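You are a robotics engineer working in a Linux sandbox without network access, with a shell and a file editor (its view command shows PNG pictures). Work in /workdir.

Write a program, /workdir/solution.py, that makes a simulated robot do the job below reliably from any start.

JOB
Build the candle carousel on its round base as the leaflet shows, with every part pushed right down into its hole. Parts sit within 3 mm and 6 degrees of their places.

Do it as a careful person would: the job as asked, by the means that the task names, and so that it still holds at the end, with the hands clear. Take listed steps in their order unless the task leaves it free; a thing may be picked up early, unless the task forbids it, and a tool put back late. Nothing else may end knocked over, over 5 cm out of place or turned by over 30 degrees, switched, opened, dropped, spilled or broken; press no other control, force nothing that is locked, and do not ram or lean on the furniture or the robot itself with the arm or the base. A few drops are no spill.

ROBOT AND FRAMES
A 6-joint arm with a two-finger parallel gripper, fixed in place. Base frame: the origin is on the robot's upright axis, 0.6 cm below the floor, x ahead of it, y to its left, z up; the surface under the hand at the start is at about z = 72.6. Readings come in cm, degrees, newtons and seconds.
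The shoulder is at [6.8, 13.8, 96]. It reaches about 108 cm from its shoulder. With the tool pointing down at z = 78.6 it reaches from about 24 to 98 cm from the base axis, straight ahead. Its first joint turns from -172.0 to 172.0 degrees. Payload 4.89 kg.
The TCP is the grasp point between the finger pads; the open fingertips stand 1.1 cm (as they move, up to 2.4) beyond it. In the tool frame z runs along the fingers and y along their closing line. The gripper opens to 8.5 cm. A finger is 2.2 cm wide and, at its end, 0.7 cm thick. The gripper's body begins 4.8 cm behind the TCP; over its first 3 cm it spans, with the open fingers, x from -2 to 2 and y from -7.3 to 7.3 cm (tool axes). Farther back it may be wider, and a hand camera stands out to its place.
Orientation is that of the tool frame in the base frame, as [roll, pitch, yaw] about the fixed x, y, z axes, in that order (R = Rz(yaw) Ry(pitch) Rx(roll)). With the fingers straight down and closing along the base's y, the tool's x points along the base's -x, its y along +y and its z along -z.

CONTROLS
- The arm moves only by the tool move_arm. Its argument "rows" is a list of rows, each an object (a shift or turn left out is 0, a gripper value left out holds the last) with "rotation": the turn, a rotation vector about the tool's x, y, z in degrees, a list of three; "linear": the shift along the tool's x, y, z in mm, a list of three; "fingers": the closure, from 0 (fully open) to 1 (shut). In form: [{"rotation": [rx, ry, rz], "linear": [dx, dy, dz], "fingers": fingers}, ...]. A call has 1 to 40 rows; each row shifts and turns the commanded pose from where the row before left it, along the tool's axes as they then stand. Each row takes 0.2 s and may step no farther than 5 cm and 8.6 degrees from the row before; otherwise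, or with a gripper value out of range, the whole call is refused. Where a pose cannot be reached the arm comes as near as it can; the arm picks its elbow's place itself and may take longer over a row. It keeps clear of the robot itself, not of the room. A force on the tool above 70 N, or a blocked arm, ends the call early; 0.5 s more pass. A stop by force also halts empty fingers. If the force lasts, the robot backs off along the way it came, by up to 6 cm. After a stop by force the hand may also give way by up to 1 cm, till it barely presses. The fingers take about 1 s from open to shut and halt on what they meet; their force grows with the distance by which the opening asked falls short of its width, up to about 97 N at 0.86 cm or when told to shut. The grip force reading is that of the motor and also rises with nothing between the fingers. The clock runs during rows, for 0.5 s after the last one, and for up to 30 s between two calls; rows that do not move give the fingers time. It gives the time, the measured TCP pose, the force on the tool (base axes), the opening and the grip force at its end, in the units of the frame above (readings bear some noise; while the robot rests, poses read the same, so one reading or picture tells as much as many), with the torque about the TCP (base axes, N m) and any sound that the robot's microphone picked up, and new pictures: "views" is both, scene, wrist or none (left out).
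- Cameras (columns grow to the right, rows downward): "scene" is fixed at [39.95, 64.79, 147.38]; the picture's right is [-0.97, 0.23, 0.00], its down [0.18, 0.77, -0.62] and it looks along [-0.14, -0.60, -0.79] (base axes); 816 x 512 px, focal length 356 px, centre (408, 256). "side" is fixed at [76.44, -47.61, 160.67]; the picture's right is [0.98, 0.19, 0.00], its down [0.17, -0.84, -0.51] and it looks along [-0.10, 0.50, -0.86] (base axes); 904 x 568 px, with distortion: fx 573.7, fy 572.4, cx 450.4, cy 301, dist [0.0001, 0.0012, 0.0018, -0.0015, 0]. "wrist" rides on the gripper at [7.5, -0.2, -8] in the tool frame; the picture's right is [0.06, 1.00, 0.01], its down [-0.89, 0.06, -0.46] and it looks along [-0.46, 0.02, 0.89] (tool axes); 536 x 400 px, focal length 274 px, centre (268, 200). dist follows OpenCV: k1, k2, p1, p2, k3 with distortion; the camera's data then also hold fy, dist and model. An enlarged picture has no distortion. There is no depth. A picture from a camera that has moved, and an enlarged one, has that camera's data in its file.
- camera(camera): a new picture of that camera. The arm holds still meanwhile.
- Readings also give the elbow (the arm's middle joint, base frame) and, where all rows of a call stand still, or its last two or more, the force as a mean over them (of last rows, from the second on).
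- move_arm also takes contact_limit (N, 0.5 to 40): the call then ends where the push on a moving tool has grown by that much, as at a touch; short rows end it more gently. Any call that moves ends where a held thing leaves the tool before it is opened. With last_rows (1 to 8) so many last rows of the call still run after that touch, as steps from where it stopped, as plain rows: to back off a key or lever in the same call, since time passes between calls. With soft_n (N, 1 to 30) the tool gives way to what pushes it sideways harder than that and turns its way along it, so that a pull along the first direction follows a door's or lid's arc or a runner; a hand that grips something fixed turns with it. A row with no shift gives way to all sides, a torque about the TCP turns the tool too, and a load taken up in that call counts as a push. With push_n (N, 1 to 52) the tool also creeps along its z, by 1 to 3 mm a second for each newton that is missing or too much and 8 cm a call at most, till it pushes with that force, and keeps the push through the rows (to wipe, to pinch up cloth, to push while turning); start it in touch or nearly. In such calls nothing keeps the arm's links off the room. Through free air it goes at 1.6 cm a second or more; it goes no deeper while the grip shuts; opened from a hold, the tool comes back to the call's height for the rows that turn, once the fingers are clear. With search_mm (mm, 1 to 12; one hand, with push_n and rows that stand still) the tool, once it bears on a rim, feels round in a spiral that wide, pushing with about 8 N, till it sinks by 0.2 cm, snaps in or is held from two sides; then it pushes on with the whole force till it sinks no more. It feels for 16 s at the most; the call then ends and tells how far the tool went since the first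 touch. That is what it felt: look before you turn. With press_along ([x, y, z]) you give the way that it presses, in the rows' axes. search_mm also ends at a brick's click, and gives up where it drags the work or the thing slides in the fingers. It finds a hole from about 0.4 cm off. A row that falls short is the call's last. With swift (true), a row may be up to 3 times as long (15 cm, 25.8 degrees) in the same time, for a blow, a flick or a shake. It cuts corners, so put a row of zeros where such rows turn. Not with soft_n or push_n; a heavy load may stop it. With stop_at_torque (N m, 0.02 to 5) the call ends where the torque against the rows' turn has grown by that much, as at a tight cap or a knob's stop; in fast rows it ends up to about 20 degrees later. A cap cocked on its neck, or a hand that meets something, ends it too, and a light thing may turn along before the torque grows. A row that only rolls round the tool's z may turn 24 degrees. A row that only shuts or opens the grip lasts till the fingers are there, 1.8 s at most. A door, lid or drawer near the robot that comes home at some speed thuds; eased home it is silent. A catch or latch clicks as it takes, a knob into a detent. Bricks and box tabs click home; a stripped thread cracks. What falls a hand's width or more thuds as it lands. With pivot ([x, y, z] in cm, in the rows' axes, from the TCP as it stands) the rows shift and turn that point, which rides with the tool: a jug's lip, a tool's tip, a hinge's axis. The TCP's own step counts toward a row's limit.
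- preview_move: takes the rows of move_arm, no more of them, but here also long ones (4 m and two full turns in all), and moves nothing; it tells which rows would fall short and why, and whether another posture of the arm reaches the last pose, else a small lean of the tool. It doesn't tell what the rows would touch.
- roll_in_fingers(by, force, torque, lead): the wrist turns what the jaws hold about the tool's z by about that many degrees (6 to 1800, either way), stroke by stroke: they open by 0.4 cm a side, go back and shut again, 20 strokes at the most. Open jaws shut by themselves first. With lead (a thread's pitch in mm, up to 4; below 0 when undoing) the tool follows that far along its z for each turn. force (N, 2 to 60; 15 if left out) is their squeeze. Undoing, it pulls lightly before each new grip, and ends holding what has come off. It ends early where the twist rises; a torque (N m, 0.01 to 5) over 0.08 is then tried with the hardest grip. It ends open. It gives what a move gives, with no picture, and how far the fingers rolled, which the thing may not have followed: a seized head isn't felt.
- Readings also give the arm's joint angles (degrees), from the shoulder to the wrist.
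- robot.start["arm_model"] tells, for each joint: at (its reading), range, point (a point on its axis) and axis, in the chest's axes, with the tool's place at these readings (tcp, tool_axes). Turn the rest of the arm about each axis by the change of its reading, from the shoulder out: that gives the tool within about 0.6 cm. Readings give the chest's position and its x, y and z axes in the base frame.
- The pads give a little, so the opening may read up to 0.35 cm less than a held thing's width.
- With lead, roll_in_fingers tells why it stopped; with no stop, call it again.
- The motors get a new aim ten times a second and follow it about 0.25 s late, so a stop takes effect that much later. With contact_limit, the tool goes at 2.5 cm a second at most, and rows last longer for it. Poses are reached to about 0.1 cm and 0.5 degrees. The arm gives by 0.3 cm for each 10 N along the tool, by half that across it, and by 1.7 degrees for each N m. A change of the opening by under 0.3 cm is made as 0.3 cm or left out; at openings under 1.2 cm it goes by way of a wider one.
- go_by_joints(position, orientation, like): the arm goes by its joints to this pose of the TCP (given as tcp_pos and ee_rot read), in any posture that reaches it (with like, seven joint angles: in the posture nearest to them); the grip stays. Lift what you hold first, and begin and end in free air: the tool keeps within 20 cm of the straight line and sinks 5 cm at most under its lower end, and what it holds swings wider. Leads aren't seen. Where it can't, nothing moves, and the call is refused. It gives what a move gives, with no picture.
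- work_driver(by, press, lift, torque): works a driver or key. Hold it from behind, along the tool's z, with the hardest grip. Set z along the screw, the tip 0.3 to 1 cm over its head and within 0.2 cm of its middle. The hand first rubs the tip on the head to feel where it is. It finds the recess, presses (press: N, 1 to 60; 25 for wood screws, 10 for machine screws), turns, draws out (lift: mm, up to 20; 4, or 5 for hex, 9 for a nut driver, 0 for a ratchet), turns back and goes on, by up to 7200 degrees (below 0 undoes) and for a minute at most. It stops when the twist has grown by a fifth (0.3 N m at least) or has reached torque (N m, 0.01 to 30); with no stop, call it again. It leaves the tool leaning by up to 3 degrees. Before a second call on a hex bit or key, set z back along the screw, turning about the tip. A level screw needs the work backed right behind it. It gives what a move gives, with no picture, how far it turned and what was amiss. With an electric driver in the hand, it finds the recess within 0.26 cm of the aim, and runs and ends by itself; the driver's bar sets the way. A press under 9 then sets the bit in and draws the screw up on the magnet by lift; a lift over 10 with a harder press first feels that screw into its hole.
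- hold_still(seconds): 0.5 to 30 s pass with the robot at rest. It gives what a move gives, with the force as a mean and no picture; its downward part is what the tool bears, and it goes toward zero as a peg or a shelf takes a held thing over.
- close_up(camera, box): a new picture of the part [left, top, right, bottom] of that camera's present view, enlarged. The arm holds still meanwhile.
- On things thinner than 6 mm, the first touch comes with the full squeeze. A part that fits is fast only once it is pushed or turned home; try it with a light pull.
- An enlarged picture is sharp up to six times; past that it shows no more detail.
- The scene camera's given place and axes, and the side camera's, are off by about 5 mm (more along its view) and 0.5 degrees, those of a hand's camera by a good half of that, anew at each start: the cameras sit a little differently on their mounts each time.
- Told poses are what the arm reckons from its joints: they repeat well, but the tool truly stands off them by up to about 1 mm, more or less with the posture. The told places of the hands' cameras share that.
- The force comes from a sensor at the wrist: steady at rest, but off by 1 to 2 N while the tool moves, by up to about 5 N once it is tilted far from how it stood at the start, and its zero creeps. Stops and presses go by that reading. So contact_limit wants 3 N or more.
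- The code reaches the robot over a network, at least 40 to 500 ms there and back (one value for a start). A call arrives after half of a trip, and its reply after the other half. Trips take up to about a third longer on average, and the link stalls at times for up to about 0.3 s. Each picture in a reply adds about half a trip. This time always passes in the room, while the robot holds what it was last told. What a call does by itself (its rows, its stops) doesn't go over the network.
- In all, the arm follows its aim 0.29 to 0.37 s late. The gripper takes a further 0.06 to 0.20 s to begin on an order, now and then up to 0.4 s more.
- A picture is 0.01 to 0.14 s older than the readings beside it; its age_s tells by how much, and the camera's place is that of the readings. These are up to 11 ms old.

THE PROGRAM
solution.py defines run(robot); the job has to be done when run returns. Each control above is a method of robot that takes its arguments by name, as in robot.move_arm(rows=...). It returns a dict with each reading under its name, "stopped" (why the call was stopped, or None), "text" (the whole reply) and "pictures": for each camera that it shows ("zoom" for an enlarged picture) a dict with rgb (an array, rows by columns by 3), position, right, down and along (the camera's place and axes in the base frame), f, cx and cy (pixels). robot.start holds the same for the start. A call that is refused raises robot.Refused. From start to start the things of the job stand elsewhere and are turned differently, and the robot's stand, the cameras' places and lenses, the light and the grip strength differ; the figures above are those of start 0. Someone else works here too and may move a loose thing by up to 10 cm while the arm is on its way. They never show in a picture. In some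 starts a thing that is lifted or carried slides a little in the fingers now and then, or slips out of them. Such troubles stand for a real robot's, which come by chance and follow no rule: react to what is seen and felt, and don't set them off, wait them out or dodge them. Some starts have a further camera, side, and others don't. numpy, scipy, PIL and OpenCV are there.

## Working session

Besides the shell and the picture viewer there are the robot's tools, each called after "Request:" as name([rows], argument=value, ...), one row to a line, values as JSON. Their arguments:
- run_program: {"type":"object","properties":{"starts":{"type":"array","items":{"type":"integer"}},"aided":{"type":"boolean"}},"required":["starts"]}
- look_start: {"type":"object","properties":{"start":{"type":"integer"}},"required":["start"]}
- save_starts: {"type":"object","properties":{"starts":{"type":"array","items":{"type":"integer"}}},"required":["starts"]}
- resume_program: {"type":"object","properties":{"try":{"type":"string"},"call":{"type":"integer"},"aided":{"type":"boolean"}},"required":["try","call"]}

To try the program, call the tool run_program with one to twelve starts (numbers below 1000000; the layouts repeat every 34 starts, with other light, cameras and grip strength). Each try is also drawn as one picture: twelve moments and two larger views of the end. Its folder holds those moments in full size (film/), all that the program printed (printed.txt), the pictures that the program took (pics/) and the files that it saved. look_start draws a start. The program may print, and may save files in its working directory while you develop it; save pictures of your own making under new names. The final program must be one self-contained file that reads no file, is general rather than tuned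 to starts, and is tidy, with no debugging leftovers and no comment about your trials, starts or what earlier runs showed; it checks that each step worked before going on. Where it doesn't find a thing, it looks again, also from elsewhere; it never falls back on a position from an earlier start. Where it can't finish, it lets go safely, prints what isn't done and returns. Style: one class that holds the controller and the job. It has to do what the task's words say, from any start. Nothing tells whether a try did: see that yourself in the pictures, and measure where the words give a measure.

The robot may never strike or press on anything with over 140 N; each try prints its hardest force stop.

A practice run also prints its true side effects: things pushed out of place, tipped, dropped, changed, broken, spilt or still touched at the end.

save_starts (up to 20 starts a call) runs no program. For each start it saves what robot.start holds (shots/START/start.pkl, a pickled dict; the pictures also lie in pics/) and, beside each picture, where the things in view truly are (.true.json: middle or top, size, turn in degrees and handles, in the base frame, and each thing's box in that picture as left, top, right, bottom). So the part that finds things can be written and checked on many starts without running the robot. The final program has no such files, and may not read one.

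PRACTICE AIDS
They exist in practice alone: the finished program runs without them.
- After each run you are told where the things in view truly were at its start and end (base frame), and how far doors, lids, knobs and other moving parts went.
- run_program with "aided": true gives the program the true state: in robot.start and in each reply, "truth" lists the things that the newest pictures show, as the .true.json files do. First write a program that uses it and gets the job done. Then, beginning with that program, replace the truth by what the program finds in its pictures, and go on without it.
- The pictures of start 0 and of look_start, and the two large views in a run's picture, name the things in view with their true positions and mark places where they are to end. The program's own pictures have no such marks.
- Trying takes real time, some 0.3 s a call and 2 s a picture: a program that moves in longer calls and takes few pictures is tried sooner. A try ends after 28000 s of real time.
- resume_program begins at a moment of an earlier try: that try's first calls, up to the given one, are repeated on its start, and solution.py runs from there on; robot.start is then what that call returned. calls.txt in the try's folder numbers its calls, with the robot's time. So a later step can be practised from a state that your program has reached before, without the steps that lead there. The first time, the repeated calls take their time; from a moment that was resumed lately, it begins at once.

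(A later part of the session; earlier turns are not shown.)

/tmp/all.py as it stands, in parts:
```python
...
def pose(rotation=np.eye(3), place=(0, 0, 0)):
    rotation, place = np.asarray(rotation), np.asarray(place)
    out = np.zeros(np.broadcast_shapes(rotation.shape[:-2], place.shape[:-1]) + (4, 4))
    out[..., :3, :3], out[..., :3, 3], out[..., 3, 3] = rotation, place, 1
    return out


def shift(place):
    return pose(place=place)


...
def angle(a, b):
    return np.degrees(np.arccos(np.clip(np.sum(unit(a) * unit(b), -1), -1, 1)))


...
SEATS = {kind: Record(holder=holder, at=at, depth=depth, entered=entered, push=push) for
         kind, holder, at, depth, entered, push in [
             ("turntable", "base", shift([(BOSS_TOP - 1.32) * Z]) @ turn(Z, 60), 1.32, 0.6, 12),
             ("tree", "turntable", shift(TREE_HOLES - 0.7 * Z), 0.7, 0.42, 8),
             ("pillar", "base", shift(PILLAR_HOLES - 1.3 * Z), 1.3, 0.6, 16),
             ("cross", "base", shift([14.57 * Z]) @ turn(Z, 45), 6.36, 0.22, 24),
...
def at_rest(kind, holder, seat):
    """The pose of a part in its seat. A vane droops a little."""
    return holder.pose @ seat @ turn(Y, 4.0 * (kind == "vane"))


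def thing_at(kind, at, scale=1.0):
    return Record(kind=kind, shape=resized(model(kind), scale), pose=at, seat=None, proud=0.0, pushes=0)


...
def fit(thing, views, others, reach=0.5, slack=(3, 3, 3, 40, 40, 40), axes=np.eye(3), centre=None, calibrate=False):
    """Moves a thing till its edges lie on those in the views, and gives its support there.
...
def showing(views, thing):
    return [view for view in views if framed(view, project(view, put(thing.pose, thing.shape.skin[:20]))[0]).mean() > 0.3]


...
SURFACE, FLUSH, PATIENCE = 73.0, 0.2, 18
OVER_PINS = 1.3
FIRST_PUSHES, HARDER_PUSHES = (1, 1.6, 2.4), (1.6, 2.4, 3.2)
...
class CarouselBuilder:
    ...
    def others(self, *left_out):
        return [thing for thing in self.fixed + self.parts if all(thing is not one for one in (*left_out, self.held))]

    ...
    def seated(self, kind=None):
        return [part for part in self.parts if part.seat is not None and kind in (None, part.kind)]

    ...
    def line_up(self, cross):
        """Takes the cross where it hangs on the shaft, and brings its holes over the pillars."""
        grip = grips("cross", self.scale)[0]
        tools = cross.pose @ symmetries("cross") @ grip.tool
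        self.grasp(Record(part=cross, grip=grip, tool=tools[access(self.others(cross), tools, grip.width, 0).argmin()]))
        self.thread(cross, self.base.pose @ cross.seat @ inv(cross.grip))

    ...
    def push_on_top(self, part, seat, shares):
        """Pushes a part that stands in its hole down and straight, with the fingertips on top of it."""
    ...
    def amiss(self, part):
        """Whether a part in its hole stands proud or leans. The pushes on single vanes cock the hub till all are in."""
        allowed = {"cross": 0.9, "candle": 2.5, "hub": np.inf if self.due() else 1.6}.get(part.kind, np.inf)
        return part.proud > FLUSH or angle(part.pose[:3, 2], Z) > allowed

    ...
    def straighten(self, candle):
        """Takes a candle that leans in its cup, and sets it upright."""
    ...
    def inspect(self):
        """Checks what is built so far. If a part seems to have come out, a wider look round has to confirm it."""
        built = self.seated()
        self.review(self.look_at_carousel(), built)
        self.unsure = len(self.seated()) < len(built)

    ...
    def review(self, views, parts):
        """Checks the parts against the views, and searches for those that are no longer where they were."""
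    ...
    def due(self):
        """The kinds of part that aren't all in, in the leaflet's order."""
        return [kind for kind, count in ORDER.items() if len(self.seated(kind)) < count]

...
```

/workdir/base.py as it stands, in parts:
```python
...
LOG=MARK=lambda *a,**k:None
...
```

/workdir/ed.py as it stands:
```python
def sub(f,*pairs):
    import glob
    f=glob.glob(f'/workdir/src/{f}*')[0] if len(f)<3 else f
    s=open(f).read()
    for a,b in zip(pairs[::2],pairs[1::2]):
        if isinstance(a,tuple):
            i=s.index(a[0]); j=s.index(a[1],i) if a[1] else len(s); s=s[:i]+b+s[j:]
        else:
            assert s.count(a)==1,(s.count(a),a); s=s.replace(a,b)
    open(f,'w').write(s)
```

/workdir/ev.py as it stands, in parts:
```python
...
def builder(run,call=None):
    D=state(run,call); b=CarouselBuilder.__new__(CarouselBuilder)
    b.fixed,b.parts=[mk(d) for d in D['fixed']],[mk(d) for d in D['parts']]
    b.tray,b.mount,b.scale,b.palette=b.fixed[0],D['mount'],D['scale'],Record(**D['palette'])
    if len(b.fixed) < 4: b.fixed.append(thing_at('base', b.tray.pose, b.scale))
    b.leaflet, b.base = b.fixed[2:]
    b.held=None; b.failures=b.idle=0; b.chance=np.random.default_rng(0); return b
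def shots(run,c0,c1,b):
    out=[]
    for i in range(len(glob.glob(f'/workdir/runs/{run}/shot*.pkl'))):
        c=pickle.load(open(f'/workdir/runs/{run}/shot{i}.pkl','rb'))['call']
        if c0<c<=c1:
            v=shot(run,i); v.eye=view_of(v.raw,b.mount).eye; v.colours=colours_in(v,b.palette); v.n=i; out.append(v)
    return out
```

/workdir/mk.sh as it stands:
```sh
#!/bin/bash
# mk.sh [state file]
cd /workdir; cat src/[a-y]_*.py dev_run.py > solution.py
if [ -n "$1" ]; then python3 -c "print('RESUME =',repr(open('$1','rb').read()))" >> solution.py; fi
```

```bash
cd /workdir && sed -n 135,150p runs/047_start6038/log.txt | cut -c1-200; sed -n 153,160p runs/047_start6038/log.txt | cut -c1-200; grep -n "TROUBLE" runs/047_start6038/log.txt; cat runs/047_start6038/printed.txt; sed -n '366,384p' runs/047_start6038/calls.txt | cut -c1-200
```

```text
125 c340 push off=[0.16 0.08 0.05] force=[-1.75 1.24 44.85]
126 c341 push off=[0.13 0.05 0.05] force=[-2.31 0.34 51.48]
127 c342 ease off=0.02 force=[0.02 1.06 17.10]
128 c343 NOTE stopped=stopped in row 5: the held thing left the tool; the commanded pose is now the measured one
129 c356 review kind=base support=0.51 first=0.51 moved=0.03
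130 c356 review kind=turntable support=0.65 samples=794 moved=0.56
131 c356 review kind=tree support=0.50 samples=598 moved=0.18
132 c356 review kind=tree support=0.51 samples=607 moved=0.13
133 c356 review kind=tree support=0.56 samples=634 moved=0.26
134 c356 review kind=pillar support=0.59 samples=870 moved=0.86
135 c356 review kind=pillar support=0.59 samples=911 moved=0.33
136 c356 sorted proud=tu0.02 tr-0.02 tr-0.03 tr0.00 pi0.08 pi0.88 parts=20
== pillar 2 call 356 parts 20 real 830 cpu 110
137 c357 NOTE top=2.06 down=0.88
138 c364 push off=[0.08 0.07 0.75] force=[-0.15 -0.46 19.50]
139 c365 push off=[0.07 0.08 0.75] force=[-0.45 -0.67 25.65]
142 c368 push off=[0.15 0.04 0.02] force=[-1.12 -0.74 45.47]
143 c369 push off=[0.15 0.04 0.02] force=[-4.14 -0.67 51.37]
144 c370 ease off=0.00 force=[0.46 0.87 15.13]
145 c383 review kind=base support=0.53 first=0.53 moved=0.09
146 c383 review kind=turntable support=0.65 samples=794 moved=0.07
147 c383 review kind=tree support=0.51 samples=599 moved=0.19
148 c383 review kind=tree support=0.51 samples=604 moved=0.31
149 c383 review kind=tree support=0.55 samples=642 moved=0.26
105:97 c262 TROUBLE what=the pillar isn't seen in its hole
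223:209 c489 TROUBLE what=the cross isn't seen in the fingers
294:275 c613 TROUBLE what=the cross isn't seen in the fingers
the pillar isn't seen in its hole
the cross isn't seen in the fingers
the cross isn't seen in the fingers
Not done: a pillar stands 6 mm proud, a cross stands 4 mm proud
366 554.4 s move_arm
367 556.1 s move_arm
368 557.8 s move_arm
369 559.5 s move_arm
370 562.4 s move_arm
371 566.3 s move_arm
372 566.5 s preview_move
373 572.0 s move_arm
374 572.1 s close_up
375 572.4 s preview_move
376 575.1 s move_arm
377 575.1 s close_up
378 575.4 s preview_move
379 577.7 s move_arm
380 577.8 s close_up
381 578.1 s preview_move
382 581.4 s move_arm
383 581.4 s close_up
384 585.6 s move_arm
```

```bash
cd /workdir && cat src/a_geometry.py | sed -n 1,110p; cat q80.py
```

```text
"""Builds the candle carousel: turntable, trees, pillars, cross, candles, hub and vanes, in the leaflet's order.

Every thing is a small solid model. Its pose comes from fitting the model's edges to hand-camera pictures, and
grips and ways are chosen by their clearance in the same models. Lengths are in cm, poses are 4 x 4 matrices.
"""
from functools import lru_cache
from itertools import product
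from types import SimpleNamespace as Record

import cv2
import numpy as np
from scipy import ndimage
from scipy.spatial.transform import Rotation

X, Y, Z = np.eye(3)


# ---------------------------------------------------------------- poses

def unit(v):
    return v / np.maximum(np.linalg.norm(v, axis=-1, keepdims=True), 1e-12)


def pose(rotation=np.eye(3), place=(0, 0, 0)):
    rotation, place = np.asarray(rotation), np.asarray(place)
    out = np.zeros(np.broadcast_shapes(rotation.shape[:-2], place.shape[:-1]) + (4, 4))
    out[..., :3, :3], out[..., :3, 3], out[..., 3, 3] = rotation, place, 1
    return out


def shift(place):
    return pose(place=place)


def spin(vector):
    """The rotation matrix of a rotation vector in radians."""
    vector = np.asarray(vector, float)
    return Rotation.from_rotvec(vector.reshape(-1, 3)).as_matrix().reshape(vector.shape[:-1] + (3, 3))


def turn(axis, degrees):
    return pose(spin(np.radians(degrees)[..., None] * axis))


def rotvec(matrix):
    return Rotation.from_matrix(matrix[..., :3, :3]).as_rotvec()


def inv(at):
    back = np.swapaxes(at[..., :3, :3], -1, -2)
    return pose(back, -(back @ at[..., :3, 3:])[..., 0])


def put(at, points):
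    """Points of a thing's own frame, in the frame in which the thing stands at that pose (or those poses)."""
    points = np.asarray(points, float)
    if points.ndim == 1:
        return at[..., :3, :3] @ points + at[..., :3, 3]
    return points @ np.swapaxes(at[..., :3, :3], -1, -2) + at[..., None, :3, 3]


def about(point, motion):
    return shift(point) @ motion @ shift(-np.asarray(point))


def swing(a, b):
    """The least rotation that takes direction a to direction b."""
    a, b = unit(a), unit(b)
    axis = np.cross(a, b)
    return pose(spin(unit(axis) * np.arctan2(np.linalg.norm(axis, axis=-1), np.sum(a * b, -1))[..., None]))


def angle(a, b):
    return np.degrees(np.arccos(np.clip(np.sum(unit(a) * unit(b), -1), -1, 1)))


def wrap(degrees):
    return (degrees + 180) % 360 - 180


def ring(radius, count, start=0.0, z=0.0):
    a = np.radians(start + np.arange(count) * 360 / count)
    return np.stack([radius * np.cos(a), radius * np.sin(a), np.full(count, z)], 1)


# ---------------------------------------------------------------- solids

EDGE_STEP = 0.12
FOLD, RIDGE, ROUND, RIM = range(4)


def edge_rows(start, end, first, second, sort, step=EDGE_STEP):
    """Samples along straight edges: point, direction, the normals of the two faces, sort of edge, length."""
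    rows = []
    for a, b, n, m in zip(*np.broadcast_arrays(start, end, first, second)):
        length = np.linalg.norm(b - a)
        count = int(length / step + 0.937) or 1
        points = a + (b - a) * (np.arange(count)[:, None] + 0.5) / count
        rows.append(np.hstack([points, np.tile([*(b - a) / length, *n, *m, sort, length / count], (count, 1))]))
    return np.vstack(rows)


def outline_distance(outline, cell=0.025, border=1.0):
    """A function that gives the signed distance of points of a plane from a polygon."""
    low = outline.min(0) - border
    size = np.ceil((outline.max(0) + border - low) / cell).astype(int)
    grid = np.stack(np.meshgrid(*map(np.arange, size), indexing="ij"), -1) * cell + low
    nearest, inside = np.full(size, np.inf), np.zeros(size, bool)
    for a, b in zip(outline, np.roll(outline, -1, 0)):
        along = np.clip((grid - a) @ (b - a) / max((b - a) @ (b - a), 1e-12), 0, 1)
from ev import *
for d in sorted(glob.glob('runs/04[247]_*')):
    run=d[5:]; seen=None; out=[]
    for c in sorted(int(f.split('state')[-1][:-4]) for f in glob.glob(d+'/state*.pkl')):
        D=state(run,c); V=[p['pose'] for p in D['parts'] if p['kind']=='vane' and p['seat'] is not None]
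        if len(V)<6: continue
        V=np.array(V); hub=[p['pose'] for p in D['parts'] if p['kind']=='hub'][0]
        m=put(V,np.array([7,0,0.6])); n=np.linalg.svd(m-m.mean(0))[2][2]; n*=np.sign(n[2])
        s='hub %.1f axes %.1f plane %.1f max %.1f'%(angle(hub[:3,2],Z),angle(V[:,:3,2].mean(0),Z),angle(n,Z),angle(V[:,:3,2],Z).max())
        if s!=seen: out.append(s)
        seen=s
    print(run,' > '.join(out),open(d+'/log.txt').read().split()[-3:])
```

```bash
cd /workdir && python3 - <<'E'
from ed import sub
sub('n',
('    def amiss(self, part):','    def straighten'),
'''    def amiss(self, part):
        """Whether a part in its hole stands proud or leans. Whether the hub is cocked shows in the full wheel of vanes."""
        witnesses = self.seated("vane") if part.kind == "hub" and not self.due() else [part]
        allowed = {"cross": 0.9, "candle": 2.5, "hub": np.inf if self.due() else 1.3}.get(part.kind, np.inf)
        return part.proud > FLUSH or angle(sum(witness.pose[:3, 2] for witness in witnesses), Z) > allowed

    def put_right(self, part):
        """Pushes a part home or straight, and counts the pushes that bring it no deeper."""
        proud = part.proud
        part.pushes += 1
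        if part.kind == "cross" and proud > OVER_PINS:
            self.line_up(part)
        if part.kind == "candle" and proud <= FLUSH:
            self.straighten(part)
        else:
            self.push_on_top(part, part.seat, HARDER_PUSHES if proud > FLUSH else FIRST_PUSHES[:1])
        self.inspect()
        if part.proud < proud - 0.15:
            part.pushes -= 1

''',
('            trials = [thing_at(part.kind, at, self.scale) for at in (part.pose, at_rest','            LOG("review", kind=part.kind'),
'''            starts = [part.pose]
            if holder:
                heights = np.arange(0, min(SEATS[part.kind].depth, 1.5) - 0.1, 0.45)
                starts = shift(np.outer(heights, Z)) @ at_rest(part.kind, holder, part.seat)
            trials, near = [thing_at(part.kind, at, self.scale) for at in (part.pose, *starts)], showing(views, part)
            fits = [(fit(trial, near, self.others(part), 0.9 if trial is trials[0] else 0.5), trial) for trial in trials]
            result, seen = max(fits, key=lambda pair: pair[0].support)
''')
E
cat > q81.py <<'E'
from ev import *
import base
def L(tag,view=None,things=(),**k):
    if tag=='review': print(k['kind'][:2],'%.2f'%k['support'],end=' ')
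    elif tag=='sorted': print('\n  ',k)
base.LOG=L
for run,cs,c0,c1 in [('047_start6038',452,440,452),('044_start6019',852,862,876),('044_start6019',1350,1336,1350),('042_start5022',737,725,737),('044_start6029',805,793,805)]:
    b=builder(run,cs); vs=shots(run,c0,c1,b)[-4:]; t=time.time()
    b.review(vs,b.seated()); print('   tilt',' '.join('%s%.1f'%(p.kind[:2],angle(p.pose[:3,2],Z)) for p in b.seated()),time.time()-t,[p.kind for p in b.seated() if b.amiss(p)])
E
OMP_NUM_THREADS=1 python3 q81.py
```

```text
ba 0.51 tu 0.62 tr 0.50 tr 0.49 tr 0.56 pi 0.59 pi 0.60 pi 0.56 pi 0.59 
   {'proud': 'tu0.01 tr-0.02 tr-0.02 tr0.00 pi0.07 pi0.88 pi0.04 pi0.04', 'parts': 20}
   tilt tu0.3 tr0.3 tr0.5 tr0.4 pi1.9 pi0.5 pi0.4 pi0.3 6.781178951263428 ['pillar']
ba 0.34 tu 0.49 tr 0.47 tr 0.52 tr 0.42 pi 0.55 pi 0.57 pi 0.53 pi 0.49 cr 0.44 ca 0.54 ca 0.53 ca 0.58 ca 0.54 hu 0.50 
   {'proud': 'ca0.08 ca0.11 ca0.04 ca0.09 cr0.05 tr-0.00 tr-0.01 hu-0.02 pi0.05 pi0.03 pi0.08 tu0.02 pi0.07 tr-0.03', 'parts': 20}
   tilt ca0.3 ca0.9 ca0.5 ca0.3 cr0.0 tr0.3 tr0.3 hu0.6 pi0.3 pi0.1 pi0.1 tu0.1 pi0.1 tr0.3 21.317388772964478 []
ba 0.37 tu 0.52 tr 0.45 tr 0.53 tr 0.43 pi 0.56 pi 0.60 pi 0.53 pi 0.50 cr 0.46 ca 0.56 ca 0.52 ca 0.58 ca 0.57 hu 0.42 va 0.50 va 0.64 va 0.52 va 0.57 va 0.59 va 0.48 
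   {'proud': 'ca0.05 ca0.08 ca0.09 ca0.08 cr0.05 tr-0.00 tr-0.02 hu-0.04 va-0.02 va-0.01 va0.06 va0.04 va0.03 pi0.04 pi0.04 pi0.06 va0.07 tu0.02 pi0.06 tr-0.04', 'parts': 20}
   tilt ca0.7 ca0.6 ca0.1 ca0.3 cr0.1 tr0.3 tr0.5 hu0.9 va3.1 va3.1 va3.5 va3.4 va3.2 pi0.3 pi0.0 pi0.1 va3.4 tu0.2 pi0.1 tr0.2 28.305009365081787 []
ba 0.49 tu 0.60 tr 0.59 tr 0.51 tr 0.51 pi 0.59 pi 0.60 pi 0.63 pi 0.66 cr 0.64 ca 0.60 ca 0.62 ca 0.55 ca 0.62 hu 0.49 va 0.67 va 0.55 va 0.56 va 0.55 va 0.61 va 0.70 
   {'proud': 'tu0.03 ca0.08 ca0.08 ca0.11 ca0.14 cr0.09 tr-0.00 tr-0.02 tr-0.02 va0.03 va0.02 va0.07 va0.01 va0.02 hu0.02 pi0.08 pi0.09 pi0.07 pi0.08 va0.00', 'parts': 20}
   tilt tu0.2 ca0.5 ca0.3 ca2.7 ca0.3 cr0.1 tr0.1 tr0.5 tr0.5 va3.2 va2.3 va2.7 va4.2 va4.4 hu0.8 pi0.2 pi0.3 pi0.2 pi0.2 va4.2 21.463464975357056 ['candle', 'hub']
ba 0.53 tu 0.59 tr 0.49 tr 0.52 tr 0.46 pi 0.54 pi 0.53 pi 0.57 pi 0.65 cr 0.51 ca 0.59 ca 0.54 ca 0.63 ca 0.58 hu 0.50 va 0.55 va 0.69 va 0.60 va 0.54 va 0.58 va 0.64 
   {'proud': 'tu0.01 ca0.07 ca0.10 ca0.14 ca-0.03 tr0.00 tr0.00 tr-0.02 hu-0.00 va0.02 va0.02 va0.03 va0.03 va0.02 va0.03 pi0.05 pi0.06 pi0.04 pi0.04 cr0.20', 'parts': 20}
   tilt tu0.1 ca0.8 ca0.7 ca0.3 ca1.1 tr0.5 tr0.4 tr0.5 hu0.8 va4.0 va2.6 va3.2 va4.2 va3.7 va2.3 pi0.2 pi0.1 pi0.1 pi0.1 cr1.0 20.08384871482849 ['cross']
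```

```bash
cd /workdir && ./mk.sh && cp -r src /tmp/src_048 && python3 -c "import ast;ast.parse(open('solution.py').read())" && echo ok
```

```text
ok
```

Request:
run_program(starts=[6038,7004,7007,7010,7013,7017,7023,7029,7035], aided=true)

```text
start 6038: the program ran to its end; ended at 1715 s after 1004 calls; force stops 0; side effects: none; picture: runs/048_start6038/film.png
truly, at the start (base frame, cm): carousel turntable middle [92.9, 13.9, 82.4], turned 158.0 degrees; small turned tree middle [70.5, 39.9, 75.6], turned 100.0 degrees; small turned tree middle [61.9, 11.7, 75.9], turned -51.0 degrees; small turned tree middle [44.7, 27.6, 75.6], turned 150.0 degrees; turned pillar middle [94.2, 4.3, 80.5], turned 50.0 degrees; turned pillar middle [98.8, 8.0, 80.5], turned 41.0 degrees; turned pillar middle [97.4, 0.3, 80.5], turned -10.0 degrees; turned pillar middle [102.0, 4.0, 80.5], turned -130.0 degrees; carousel cross middle [83.5, -5.0, 73.2], turned -5.0 degrees; thin candle middle [54.2, 23.3, 76.5], turned -59.0 degrees; thin candle middle [58.3, 26.5, 76.5], turned -104.0 degrees; thin candle middle [70.0, 35.8, 76.5], turned -177.0 degrees; thin candle middle [74.0, 39.1, 76.5], turned 117.0 degrees; vane hub middle [57.1, 7.8, 73.9], turned -22.0 degrees; wooden vane middle [39.1, 38.3, 73.6], turned 141.0 degrees; wooden vane middle [51.1, 34.4, 74.9], turned 129.0 degrees
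truly, at the end (base frame, cm): carousel turntable middle [75.6, 20.6, 83.0], turned -172.0 degrees; small turned tree middle [73.1, 18.7, 77.8], turned 173.0 degrees; small turned tree middle [75.1, 23.5, 77.8], turned -80.0 degrees; small turned tree middle [78.2, 19.4, 77.7], turned 157.0 degrees; turned pillar middle [76.4, 26.9, 80.6], turned 49.0 degrees; turned pillar middle [81.9, 19.6, 80.5], turned -27.0 degrees; turned pillar middle [74.6, 14.2, 80.5], turned 23.0 degrees; turned pillar middle [69.2, 21.4, 80.5], turned -88.0 degrees; carousel cross middle [75.7, 20.6, 87.0], turned -8.0 degrees; thin candle middle [68.7, 15.5, 78.2], turned -145.0 degrees; thin candle middle [80.5, 13.8, 78.2], turned -110.0 degrees; thin candle middle [82.2, 25.6, 78.2], turned 9.0 degrees; thin candle middle [70.4, 27.3, 78.2], turned 148.0 degrees; vane hub middle [75.6, 20.6, 92.7], turned -52.0 degrees; wooden vane middle [69.8, 19.8, 93.3], turned -172.0 degrees; wooden vane middle [77.9, 26.0, 93.2], turned 68.0 degrees
the cross isn't seen in the fingers
the vane slipped out of the fingers
The carousel is built.

start 7004: the program ran to its end; ended at 2234 s after 1156 calls; force stops 0; side effects: none; picture: runs/048_start7004/film.png
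truly, at the start (base frame, cm): carousel turntable middle [87.0, -4.5, 83.5], turned -84.0 degrees; small turned tree middle [57.7, -10.7, 76.4], turned -114.0 degrees; small turned tree middle [51.7, -7.4, 75.5], turned -85.0 degrees; small turned tree middle [59.4, 20.6, 76.4], turned 138.0 degrees; turned pillar middle [87.1, -14.4, 81.5], turned -59.0 degrees; turned pillar middle [92.3, -11.2, 81.5], turned 90.0 degrees; turned pillar middle [89.9, -18.9, 81.5], turned -59.0 degrees; turned pillar middle [95.1, -15.8, 81.5], turned 125.0 degrees; carousel cross middle [72.3, -22.8, 73.9], turned 36.0 degrees; thin candle middle [48.7, 10.1, 77.3], turned 103.0 degrees; thin candle middle [53.2, 12.9, 77.3], turned -16.0 degrees; thin candle middle [64.7, 22.5, 77.3], turned 4.0 degrees; thin candle middle [70.9, 23.7, 77.3], turned 76.0 degrees; vane hub middle [63.9, -10.9, 75.5], turned 132.0 degrees; wooden vane middle [41.2, 14.1, 74.2], turned -69.0 degrees; wooden vane middle [37.0, 27.9, 74.4], turned 153.0 degrees
truly, at the end (base frame, cm): carousel turntable middle [71.9, -26.4, 79.2], turned -53.0 degrees; small turned tree middle [79.4, 23.1, 73.7], turned -138.0 degrees; small turned tree middle [75.8, -1.3, 76.1], turned -121.0 degrees; small turned tree middle [86.9, 0.6, 74.5], turned -156.0 degrees; turned pillar middle [72.8, 10.5, 81.5], turned -79.0 degrees; turned pillar middle [76.9, 2.2, 81.5], turned 55.0 degrees; turned pillar middle [68.5, -1.9, 81.5], turned -19.0 degrees; turned pillar middle [62.2, 7.3, 81.6], turned 128.0 degrees; carousel cross middle [68.2, -28.3, 79.7], turned 130.0 degrees; thin candle middle [66.9, 12.2, 79.1], turned 168.0 degrees; thin candle middle [62.9, 0.6, 79.1], turned -58.0 degrees; thin candle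 middle [78.5, 8.1, 79.1], turned 85.0 degrees; thin candle middle [74.4, -3.4, 79.1], turned 128.0 degrees; vane hub middle [70.8, -14.2, 75.5], turned 113.0 degrees; wooden vane middle [74.0, -18.7, 75.4], turned -57.0 degrees; wooden vane middle [76.1, -12.7, 74.1], turned 79.0 degrees
the vane isn't where it was
the vane isn't seen in the fingers
there is no way to lay the turntable down
Not done: 1 x turntable not put in, 3 x tree not put in, 1 x pillar not put in, 1 x cross not put in, 1 x hub not put in, 6 x vane not put in

start 7007: the program ran to its end; ended at 1140 s after 663 calls; force stops 0; side effects: none; picture: runs/048_start7007/film.png
truly, at the start (base frame, cm): carousel turntable middle [81.5, 31.2, 83.3], turned 10.0 degrees; small turned tree middle [47.4, 26.2, 77.5], turned -165.0 degrees; small turned tree middle [58.7, 20.9, 76.6], turned -89.0 degrees; small turned tree middle [44.3, 22.3, 75.8], turned -130.0 degrees; turned pillar middle [84.3, 22.1, 81.4], turned -41.0 degrees; turned pillar middle [88.2, 26.5, 81.4], turned -137.0 degrees; turned pillar middle [88.1, 18.8, 81.4], turned 23.0 degrees; turned pillar middle [92.0, 23.1, 81.4], turned 122.0 degrees; carousel cross middle [75.6, 11.5, 74.2], turned 34.0 degrees; thin candle middle [41.3, 35.7, 77.5], turned 46.0 degrees; thin candle middle [46.9, 34.8, 77.5], turned -114.0 degrees; thin candle middle [57.2, 46.8, 77.5], turned 38.0 degrees; thin candle middle [57.0, 54.2, 77.5], turned 167.0 degrees; vane hub middle [55.9, 12.9, 75.4], turned -137.0 degrees; wooden vane middle [33.9, 39.8, 75.8], turned 139.0 degrees; wooden vane middle [37.4, 43.9, 75.8], turned 139.0 degrees
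truly, at the end (base frame, cm): carousel turntable middle [63.1, 34.5, 83.9], turned 81.0 degrees; small turned tree middle [66.0, 34.0, 78.7], turned -155.0 degrees; small turned tree middle [62.0, 37.2, 78.7], turned 154.0 degrees; small turned tree middle [61.2, 32.2, 78.7], turned 156.0 degrees; turned pillar middle [56.8, 34.1, 81.4], turned -54.0 degrees; turned pillar middle [62.7, 40.8, 81.4], turned -149.0 degrees; turned pillar middle [63.5, 28.3, 81.4], turned -106.0 degrees; turned pillar middle [69.3, 34.9, 81.4], turned -172.0 degrees; carousel cross middle [63.2, 34.5, 87.7], turned 94.0 degrees; thin candle middle [69.3, 29.1, 79.1], turned 44.0 degrees; thin candle middle [56.8, 39.9, 79.1], turned -147.0 degrees; thin candle middle [68.5, 40.8, 79.1], turned -35.0 degrees; thin candle middle [57.6, 28.3, 79.1], turned 101.0 degrees; vane hub middle [63.1, 34.5, 93.4], turned -97.0 degrees; wooden vane middle [63.8, 40.3, 93.9], turned 83.0 degrees; wooden vane middle [67.8, 31.0, 93.9], turned -37.0 degrees
The carousel is built.

start 7010: the program ran to its end; ended at 1304 s after 652 calls; force stops 0; side effects: none; picture: runs/048_start7010/film.png
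truly, at the start (base frame, cm): carousel turntable middle [88.9, 1.4, 83.3], turned -70.0 degrees; small turned tree middle [59.5, -7.1, 76.3], turned 170.0 degrees; small turned tree middle [41.6, 19.1, 75.5], turned -38.0 degrees; small turned tree middle [45.1, 13.6, 75.5], turned 130.0 degrees; turned pillar middle [89.0, -8.4, 81.3], turned 151.0 degrees; turned pillar middle [94.1, -5.2, 81.3], turned -73.0 degrees; turned pillar middle [91.5, -15.6, 81.3], turned -160.0 degrees; turned pillar middle [96.8, -9.7, 81.3], turned 17.0 degrees; carousel cross middle [74.4, -17.6, 73.9], turned -8.0 degrees; thin candle middle [51.0, 13.2, 77.2], turned 44.0 degrees; thin candle middle [55.6, 18.5, 77.2], turned 52.0 degrees; thin candle middle [70.0, 24.0, 77.2], turned -78.0 degrees; thin candle middle [73.0, 29.2, 77.2], turned 17.0 degrees; vane hub middle [53.1, -1.7, 75.0], turned 114.0 degrees; wooden vane middle [44.7, 24.5, 75.6], turned 121.0 degrees; wooden vane middle [49.4, 27.4, 75.6], turned 121.0 degrees
truly, at the end (base frame, cm): carousel turntable middle [71.9, 10.3, 83.9], turned -58.0 degrees; small turned tree middle [71.8, 13.3, 78.5], turned 114.0 degrees; small turned tree middle [74.6, 8.9, 78.5], turned -147.0 degrees; small turned tree middle [69.3, 8.7, 78.5], turned -104.0 degrees; turned pillar middle [65.7, 11.8, 81.3], turned -171.0 degrees; turned pillar middle [78.2, 8.8, 81.3], turned -105.0 degrees; turned pillar middle [73.4, 16.6, 81.3], turned -177.0 degrees; turned pillar middle [70.4, 4.0, 81.3], turned 68.0 degrees; carousel cross middle [72.0, 10.3, 87.8], turned -13.0 degrees; thin candle middle [67.4, 17.6, 79.0], turned 63.0 degrees; thin candle middle [76.3, 3.0, 79.0], turned 95.0 degrees; thin candle middle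 [79.2, 14.8, 79.0], turned -137.0 degrees; thin candle middle [64.6, 5.9, 79.0], turned 74.0 degrees; vane hub middle [71.9, 10.3, 93.7], turned -178.0 degrees; wooden vane middle [65.9, 10.1, 94.2], turned -178.0 degrees; wooden vane middle [74.7, 15.6, 94.3], turned 62.0 degrees
The carousel is built.

start 7013: the program ran to its end; ended at 1414 s after 726 calls; force stops 0; side effects: none; picture: runs/048_start7013/film.png
truly, at the start (base frame, cm): carousel turntable middle [83.2, 32.7, 82.1], turned 104.0 degrees; small turned tree middle [37.2, 59.4, 74.5], turned 13.0 degrees; small turned tree middle [78.3, 43.7, 75.3], turned 146.0 degrees; small turned tree middle [40.2, 35.3, 75.3], turned 88.0 degrees; turned pillar middle [85.9, 23.6, 80.2], turned -123.0 degrees; turned pillar middle [89.8, 27.9, 80.2], turned 146.0 degrees; turned pillar middle [89.6, 20.2, 80.2], turned -173.0 degrees; turned pillar middle [93.5, 24.5, 80.2], turned -172.0 degrees; carousel cross middle [76.4, 12.4, 73.0], turned 168.0 degrees; thin candle middle [45.9, 33.9, 76.2], turned -41.0 degrees; thin candle middle [47.5, 39.8, 76.2], turned 28.0 degrees; thin candle middle [57.5, 50.7, 76.2], turned -142.0 degrees; thin candle middle [62.4, 52.6, 76.2], turned -106.0 degrees; vane hub middle [59.6, 16.6, 74.4], turned -134.0 degrees; wooden vane middle [27.1, 46.6, 73.7], turned 138.0 degrees; wooden vane middle [39.3, 46.4, 74.6], turned 137.0 degrees
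truly, at the end (base frame, cm): carousel turntable middle [64.8, 36.5, 82.6], turned 77.0 degrees; small turned tree middle [62.8, 34.3, 77.4], turned -72.0 degrees; small turned tree middle [67.6, 35.9, 77.4], turned -178.0 degrees; small turned tree middle [63.9, 39.4, 77.4], turned -134.0 degrees; turned pillar middle [71.1, 36.9, 80.2], turned -134.0 degrees; turned pillar middle [64.5, 42.8, 80.2], turned 139.0 degrees; turned pillar middle [65.1, 30.2, 80.2], turned -120.0 degrees; turned pillar middle [58.5, 36.2, 80.2], turned 159.0 degrees; carousel cross middle [64.8, 36.5, 86.5], turned -87.0 degrees; thin candle middle [71.0, 31.0, 77.9], turned 154.0 degrees; thin candle middle [59.2, 30.4, 77.9], turned 128.0 degrees; thin candle middle [58.6, 42.0, 77.9], turned -98.0 degrees; thin candle middle [70.3, 42.7, 77.9], turned -134.0 degrees; vane hub middle [64.8, 36.5, 92.2], turned -104.0 degrees; wooden vane middle [59.2, 34.9, 92.7], turned -164.0 degrees; wooden vane middle [63.4, 30.9, 92.7], turned -104.0 degrees
The carousel is built.

start 7017: the program ran to its end; ended at 1434 s after 787 calls; force stops 0; side effects: none; picture: runs/048_start7017/film.png
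truly, at the start (base frame, cm): carousel turntable middle [77.2, 44.0, 83.0], turned -37.0 degrees; small turned tree middle [36.0, 35.0, 75.3], turned -52.0 degrees; small turned tree middle [43.3, 31.4, 75.3], turned 121.0 degrees; small turned tree middle [42.6, 50.8, 76.2], turned -163.0 degrees; turned pillar middle [80.8, 35.0, 81.1], turned 13.0 degrees; turned pillar middle [84.3, 39.8, 81.1], turned 4.0 degrees; turned pillar middle [83.6, 29.5, 80.8], turned 139.0 degrees; turned pillar middle [88.5, 36.7, 81.1], turned -153.0 degrees; carousel cross middle [70.1, 21.9, 73.8], turned 169.0 degrees; thin candle middle [39.0, 41.9, 77.1], turned -137.0 degrees; thin candle middle [39.4, 49.4, 77.1], turned 67.0 degrees; thin candle middle [49.4, 59.4, 77.1], turned -90.0 degrees; thin candle middle [52.5, 63.5, 77.1], turned -150.0 degrees; vane hub middle [58.0, 29.0, 75.3], turned -150.0 degrees; wooden vane middle [17.4, 50.7, 73.1], turned 104.0 degrees; wooden vane middle [31.5, 53.2, 75.4], turned 143.0 degrees
truly, at the end (base frame, cm): carousel turntable middle [58.3, 45.8, 83.6], turned -38.0 degrees; small turned tree middle [56.4, 43.5, 78.3], turned -140.0 degrees; small turned tree middle [57.1, 48.5, 78.3], turned 157.0 degrees; small turned tree middle [61.2, 45.4, 78.3], turned -173.0 degrees; turned pillar middle [57.3, 52.1, 81.1], turned 29.0 degrees; turned pillar middle [51.9, 44.9, 81.1], turned -10.0 degrees; turned pillar middle [64.6, 46.7, 81.1], turned 177.0 degrees; turned pillar middle [59.2, 39.5, 81.1], turned 67.0 degrees; carousel cross middle [58.3, 45.8, 87.5], turned -172.0 degrees; thin candle middle [51.4, 50.8, 78.7], turned -90.0 degrees; thin candle middle [64.9, 40.8, 78.7], turned 83.0 degrees; thin candle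 middle [63.3, 52.6, 78.7], turned -73.0 degrees; thin candle middle [53.2, 39.0, 78.7], turned 121.0 degrees; vane hub middle [58.3, 45.8, 93.3], turned -159.0 degrees; wooden vane middle [62.9, 42.1, 93.7], turned -40.0 degrees; wooden vane middle [59.3, 51.6, 93.8], turned 81.0 degrees
the vane slipped out of the fingers
The carousel is built.

start 7023: the program ran to its end; ended at 1458 s after 661 calls; force stops 0; side effects: none; picture: runs/048_start7023/film.png
truly, at the start (base frame, cm): carousel turntable middle [87.6, 11.6, 82.5], turned 111.0 degrees; small turned tree middle [52.5, 11.6, 75.2], turned 39.0 degrees; small turned tree middle [47.4, 18.7, 75.2], turned 24.0 degrees; small turned tree middle [57.8, 32.0, 75.2], turned 122.0 degrees; turned pillar middle [87.4, 1.4, 80.5], turned 75.0 degrees; turned pillar middle [92.9, 4.5, 80.5], turned -179.0 degrees; turned pillar middle [90.2, -3.4, 80.5], turned 174.0 degrees; turned pillar middle [95.6, -0.2, 80.5], turned -14.0 degrees; carousel cross middle [73.0, -6.8, 72.7], turned -9.0 degrees; thin candle middle [48.4, 27.5, 76.2], turned -161.0 degrees; thin candle middle [53.1, 30.2, 76.2], turned 82.0 degrees; thin candle middle [66.9, 38.2, 76.2], turned -37.0 degrees; thin candle middle [71.6, 41.0, 76.2], turned -53.0 degrees; vane hub middle [86.9, 24.6, 74.3], turned -170.0 degrees; wooden vane middle [41.9, 36.8, 74.4], turned 120.0 degrees; wooden vane middle [46.9, 39.7, 74.4], turned 120.0 degrees
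truly, at the end (base frame, cm): carousel turntable middle [69.9, 21.3, 83.1], turned 63.0 degrees; small turned tree middle [67.2, 19.5, 77.5], turned -159.0 degrees; small turned tree middle [69.7, 24.5, 77.5], turned 53.0 degrees; small turned tree middle [72.8, 19.8, 77.5], turned 84.0 degrees; turned pillar middle [76.4, 19.6, 80.5], turned 75.0 degrees; turned pillar middle [71.6, 27.9, 80.5], turned 174.0 degrees; turned pillar middle [63.3, 23.1, 80.5], turned 179.0 degrees; turned pillar middle [68.2, 14.8, 80.5], turned -149.0 degrees; carousel cross middle [69.9, 21.3, 87.2], turned 75.0 degrees; thin candle middle [74.4, 13.6, 78.0], turned 13.0 degrees; thin candle middle [62.1, 16.8, 78.0], turned -180.0 degrees; thin candle middle [77.6, 25.8, 78.0], turned -64.0 degrees; thin candle middle [65.4, 29.0, 78.0], turned -18.0 degrees; vane hub middle [69.9, 21.3, 93.4], turned -118.0 degrees; wooden vane middle [66.9, 15.7, 93.9], turned -118.0 degrees; wooden vane middle [73.2, 16.0, 94.0], turned -58.0 degrees
The carousel is built.

start 7029: the program ran to its end; ended at 1848 s after 966 calls; force stops 0; side effects: none; picture: runs/048_start7029/film.png
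truly, at the start (base frame, cm): carousel turntable middle [91.2, 29.0, 83.1], turned -109.0 degrees; small turned tree middle [42.1, 35.5, 75.2], turned 29.0 degrees; small turned tree middle [60.7, 40.3, 76.1], turned 2.0 degrees; small turned tree middle [59.1, 21.9, 76.1], turned 3.0 degrees; turned pillar middle [93.1, 19.3, 81.1], turned -68.0 degrees; turned pillar middle [97.6, 23.4, 81.1], turned -95.0 degrees; turned pillar middle [96.7, 15.4, 81.1], turned -108.0 degrees; turned pillar middle [101.1, 19.5, 81.1], turned 137.0 degrees; carousel cross middle [80.8, 7.7, 73.6], turned 158.0 degrees; thin candle middle [50.3, 38.5, 77.0], turned -115.0 degrees; thin candle middle [54.8, 39.6, 77.0], turned 174.0 degrees; thin candle middle [66.2, 49.9, 77.0], turned -22.0 degrees; thin candle middle [70.8, 51.1, 77.0], turned -122.0 degrees; vane hub middle [68.9, 17.3, 75.2], turned 24.0 degrees; wooden vane middle [33.7, 47.5, 74.4], turned -38.0 degrees; wooden vane middle [46.9, 47.2, 75.3], turned 132.0 degrees
truly, at the end (base frame, cm): carousel turntable middle [72.5, 34.6, 83.7], turned -46.0 degrees; small turned tree middle [70.3, 32.4, 78.3], turned -62.0 degrees; small turned tree middle [71.7, 37.6, 78.3], turned -60.0 degrees; small turned tree middle [75.5, 33.7, 78.3], turned 113.0 degrees; turned pillar middle [72.8, 41.1, 81.1], turned 39.0 degrees; turned pillar middle [65.9, 34.8, 81.1], turned -124.0 degrees; turned pillar middle [79.0, 34.2, 81.1], turned -74.0 degrees; turned pillar middle [72.2, 28.0, 81.1], turned -169.0 degrees; carousel cross middle [72.5, 34.5, 87.7], turned 178.0 degrees; thin candle middle [66.6, 40.9, 78.7], turned 118.0 degrees; thin candle middle [66.1, 28.7, 78.7], turned 99.0 degrees; thin candle middle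 [78.2, 28.2, 78.7], turned -28.0 degrees; thin candle middle [78.9, 40.3, 78.7], turned -133.0 degrees; vane hub middle [72.6, 34.5, 93.7], turned 14.0 degrees; wooden vane middle [70.9, 28.7, 94.2], turned -106.0 degrees; wooden vane middle [76.8, 30.2, 93.9], turned -46.0 degrees
Not done: 1 x vane not put in

start 7035: the program ran to its end; ended at 1224 s after 707 calls; force stops 0; side effects: none; picture: runs/048_start7035/film.png
truly, at the start (base frame, cm): carousel turntable middle [79.9, 36.3, 82.6], turned 141.0 degrees; small turned tree middle [43.7, 30.0, 75.6], turned -38.0 degrees; small turned tree middle [45.2, 21.1, 72.7], turned -31.0 degrees; small turned tree middle [39.4, 26.6, 74.4], turned -86.0 degrees; turned pillar middle [83.6, 26.8, 80.5], turned 162.0 degrees; turned pillar middle [87.4, 31.7, 80.5], turned -89.0 degrees; turned pillar middle [87.9, 23.4, 80.5], turned 150.0 degrees; turned pillar middle [91.7, 28.4, 80.5], turned -157.0 degrees; carousel cross middle [73.7, 15.6, 72.8], turned -87.0 degrees; thin candle middle [37.6, 36.4, 76.2], turned -107.0 degrees; thin candle middle [41.0, 40.7, 76.2], turned 89.0 degrees; thin candle middle [48.6, 51.7, 76.2], turned 118.0 degrees; thin candle middle [54.1, 57.6, 76.2], turned 143.0 degrees; vane hub middle [60.1, 17.4, 74.4], turned -85.0 degrees; wooden vane middle [27.7, 38.7, 72.5], turned -121.0 degrees; wooden vane middle [23.3, 47.7, 73.7], turned 146.0 degrees
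truly, at the end (base frame, cm): carousel turntable middle [59.9, 38.7, 83.2], turned -160.0 degrees; small turned tree middle [63.0, 38.1, 77.6], turned -7.0 degrees; small turned tree middle [57.8, 36.2, 77.6], turned 142.0 degrees; small turned tree middle [58.8, 41.7, 77.6], turned -53.0 degrees; turned pillar middle [60.6, 32.0, 80.5], turned -159.0 degrees; turned pillar middle [59.0, 45.4, 80.5], turned -103.0 degrees; turned pillar middle [66.6, 39.6, 80.5], turned -168.0 degrees; turned pillar middle [53.1, 37.9, 80.5], turned -180.0 degrees; carousel cross middle [59.9, 38.7, 87.3], turned -83.0 degrees; thin candle middle [52.7, 44.1, 78.0], turned -63.0 degrees; thin candle middle [66.9, 33.2, 78.0], turned 126.0 degrees; thin candle middle [65.3, 45.8, 78.0], turned 94.0 degrees; thin candle middle [54.4, 31.6, 78.0], turned -134.0 degrees; vane hub middle [59.9, 38.7, 93.5], turned -40.0 degrees; wooden vane middle [54.0, 36.6, 94.0], turned -160.0 degrees; wooden vane middle [64.7, 34.7, 94.1], turned -40.0 degrees
The carousel is built.
```

```bash
cd /workdir; python3 lg.py 048_start7004 | cut -c1-420 | tail -32; python3 lg.py 048_start7029 | cut -c1-300 | tail -28
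```

```text
pill2 c243 #78 t20 $0.3 d-1.18 p0.08/14 s0.65
pill3 c266 #89 t20 $0.3 d-1.02 p0.22/13 p0.22/23 p0.22/36 s0.63 #111 SORT n8 
cros0 c302 #112 t0 $1.2 SLID#114[-0.23, 0.05, -0.26] d-1.73 p4.43/-1 p2.06/3 p0.05/3 127 c334 NOTE stayed=0.61 lifted=0.29 128 c336 NOTE move=[0.02 0.06 0.00] turn=[-0.62 -0.18 0.07] 129 c337 NOTE top=0.82 down=0.01 p0.07/21 s0.58 135 c359 NOTE stayed=0.66 moved=0.65 by=0.47 #145 SORT n9 
cand0 c359 #146 t20 $0.3 d-0.53 d-1.19 p0.21/13 p0.21/16 p0.20/24 p0.19/36 s0.64
cand1 c387 #161 t20 $0.3 d-1.38 p0.13/12 p0.12/23 s0.58
cand2 c410 #173 t20 $0.3 d-0.71 p0.15/10 p0.15/17 p0.14/25 p0.14/37 s0.60
cand3 c436 #187 t20 $0.3 d-1.43 p0.08/14 s0.59 #212 SORT n13 ca0.15 ca0.14
hub0 c472 #213 t1 $0.4 d-1.76 p-0.04/11 s0.71 #239 SORT n14 ca0.18
vane0 c508 #240 t3 $2.3 d-1.26 p-0.05/5 p-0.05/7 s0.64
vane1 c531 #252 t22 $2.3 d-1.24 p-0.00/5 s0.55
vane2 c553 #263 t3 $2.5 d-0.13 d-1.05 p0.18/6 p0.17/10 p0.06/15 p-0.05/16 p-0.06/17 s0.68
vane3 c583 #279 t4 $2.6 d-1.14 p0.09/5 s0.61
vane4 c605 #290 t39 $4.4 d-1.26 p-0.06/4 p-0.05/6 s0.60
vane5 c629 #302 t6 $9.5 skew25.00 305 c657 laid parts=20 moved=29.77
vane5 c657 #306 t18 $12.4 skew25.00 307 c661 TROUBLE what=the vane isn't where it was
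vane5 c661 #329 SORT n19 
vane5 c727 #330 t31 $14.3 skew30.00 333 c738 NOTE stopped=None heard=thud 334 c754 laid parts=20 moved=12.93
vane5 c754 #335 t14 $4.1 d-1.43 p-1.66/-0 345 c775 TROUBLE what=the vane isn't seen in the fingers
vane5 c775 346 c793 laid parts=20 moved=11.85
vane5 c793 low:turntable0.07 low:tree0.06 low:tree0.05 low:tree0.05 low:pillar0.23 low:pillar0.16 low:pillar0.23 low:cross0.07 low:candle0.14 low:hub0.12 low:vane0.13 low:vane0.10 low:vane0.10 low:vane0.09 low:vane0.11 #368 SORT n6 pi0.37 pi0.34 parts=16
turn0 c859 369 c860 NOTE top=2.34 down=0.37 p0.24/22 p0.24/25 p0.30/38 p0.28/49 375 c872 NOTE stopped=stopped in row 4: the held thing left the tool; the commanded pose is now the measured o #383 SORT n6 ca0.14 pi0.32 pi0.32
turn0 c885 384 c886 NOTE top=2.61 down=0.32 p0.27/23 p0.27/25 p0.24/35 p0.25/48 390 c898 NOTE stopped=stopped in row 5: the held thing left the tool; the commanded pose is now the measured o #398 SORT n6 pi0.30 pi0.29
turn0 c911 #399 t41 $12.2 p0.06/13 #410 SORT n6 pi0.30 pi0.28
turn0 c935 411 c936 NOTE top=2.27 down=0.30 p0.24/22 p0.24/25 p0.28/37 p0.26/48 417 c948 NOTE stopped=stopped in row 5: the held thing left the tool; the commanded pose is now the measured o #425 SORT n6 pi0.24 pi0.29
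turn0 c961 426 c962 NOTE top=3.37 down=0.29 p0.29/22 p0.29/36 p0.27/48 #438 SORT n6 ca0.16 pi0.24 pi0.29
turn0 c985 439 c986 NOTE top=3.13 down=0.29 p0.26/22 p0.26/26 p0.23/36 p0.26/49 445 c998 NOTE stopped=stopped in row 5: the held thing left the tool; the commanded pose is now the measured o #453 SORT n6 ca0.18 ca0.14 pi0.25 pi0.29
turn0 c1011 454 c1012 NOTE top=3.37 down=0.29 p0.31/24 p0.28/36 p0.35/51 #466 SORT n6 ca0.16 pi0.25
turn0 c1036 #467 t17 $16.9 skew90.00 470 c1045 TROUBLE what=there is no way to lay the turntable down
turn0 c1045 471 c1063 laid parts=20 moved=11.11
turn0 c1063 473 c1129 NOTE stayed=0.67 moved=0.22 by=1.62 low:tree0.22 low:pillar0.32 low:cross0.07 low:candle0.05 low:vane0.13 low:vane0.15 #494 SORT n7 ca0.16 ca0.20
turn0 c1129 #495 t10 $1.9 p0.12/13 #507 SORT n7 ca0.14 ca0.14
None7 c1156 parts 20 real 3583 cpu 870
cand1 c386 #161 t20 $0.3 d-0.38 d-1.28 p0.21/13 p0.21/22 p0.20/34 s0.59
cand2 c412 #175 t20 $0.3 d-0.40 d-1.33 p0.08/13 p0.08/15 s0.56
cand3 c436 #188 t20 $0.3 d-1.44 p0.07/12 s0.59 #213 SORT n13 
hub0 c470 #214 t0 $0.4 d-1.79 p-0.41/8 SLID#223[-0.21, -0.0, -0.33] s0.74 #241 SORT n14 
vane0 c506 #242 t4 $2.2 d-1.25 p-0.02/5 s0.66
vane1 c528 #253 t4 $2.5 d-1.13 p0.10/5 s0.69
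vane2 c550 #264 t4 $2.5 d-1.25 p-0.04/6 s0.68
vane3 c574 #275 t4 $2.5 d-1.19 p0.01/5 p-0.02/5 s0.70
vane4 c598 #287 t36 $3.4 d-1.31 p-0.10/5 s0.76
vane5 c621 300 c640 laid parts=20 moved=0.58
vane5 c640 303 c658 laid parts=20 moved=0.33
vane5 c658 306 c676 laid parts=20 moved=0.35
vane5 c676 309 c694 laid parts=20 moved=0.29
vane5 c694 312 c712 laid parts=20 moved=0.21
vane5 c712 315 c730 laid parts=20 moved=0.07
vane5 c730 318 c748 laid parts=20 moved=0.23
vane5 c748 321 c766 laid parts=20 moved=0.27
vane5 c766 324 c784 laid parts=20 moved=0.17
vane5 c784 327 c802 laid parts=20 moved=0.26
vane5 c802 330 c820 laid parts=20 moved=0.07
vane5 c820 333 c838 laid parts=20 moved=0.04
vane5 c838 336 c856 laid parts=20 moved=0.21
vane5 c856 339 c874 laid parts=20 moved=0.17
vane5 c874 342 c892 laid parts=20 moved=0.13
vane5 c892 345 c910 laid parts=20 moved=3.98
vane5 c910 #346 t11 $15.3 skew90.00 349 c937 laid parts=20 moved=2.08
vane5 c937 #350 t11 $9.4 skew25.00 353 c963 laid parts=20 moved=0.39
None19 c966 parts 20 real 2276 cpu 232
```

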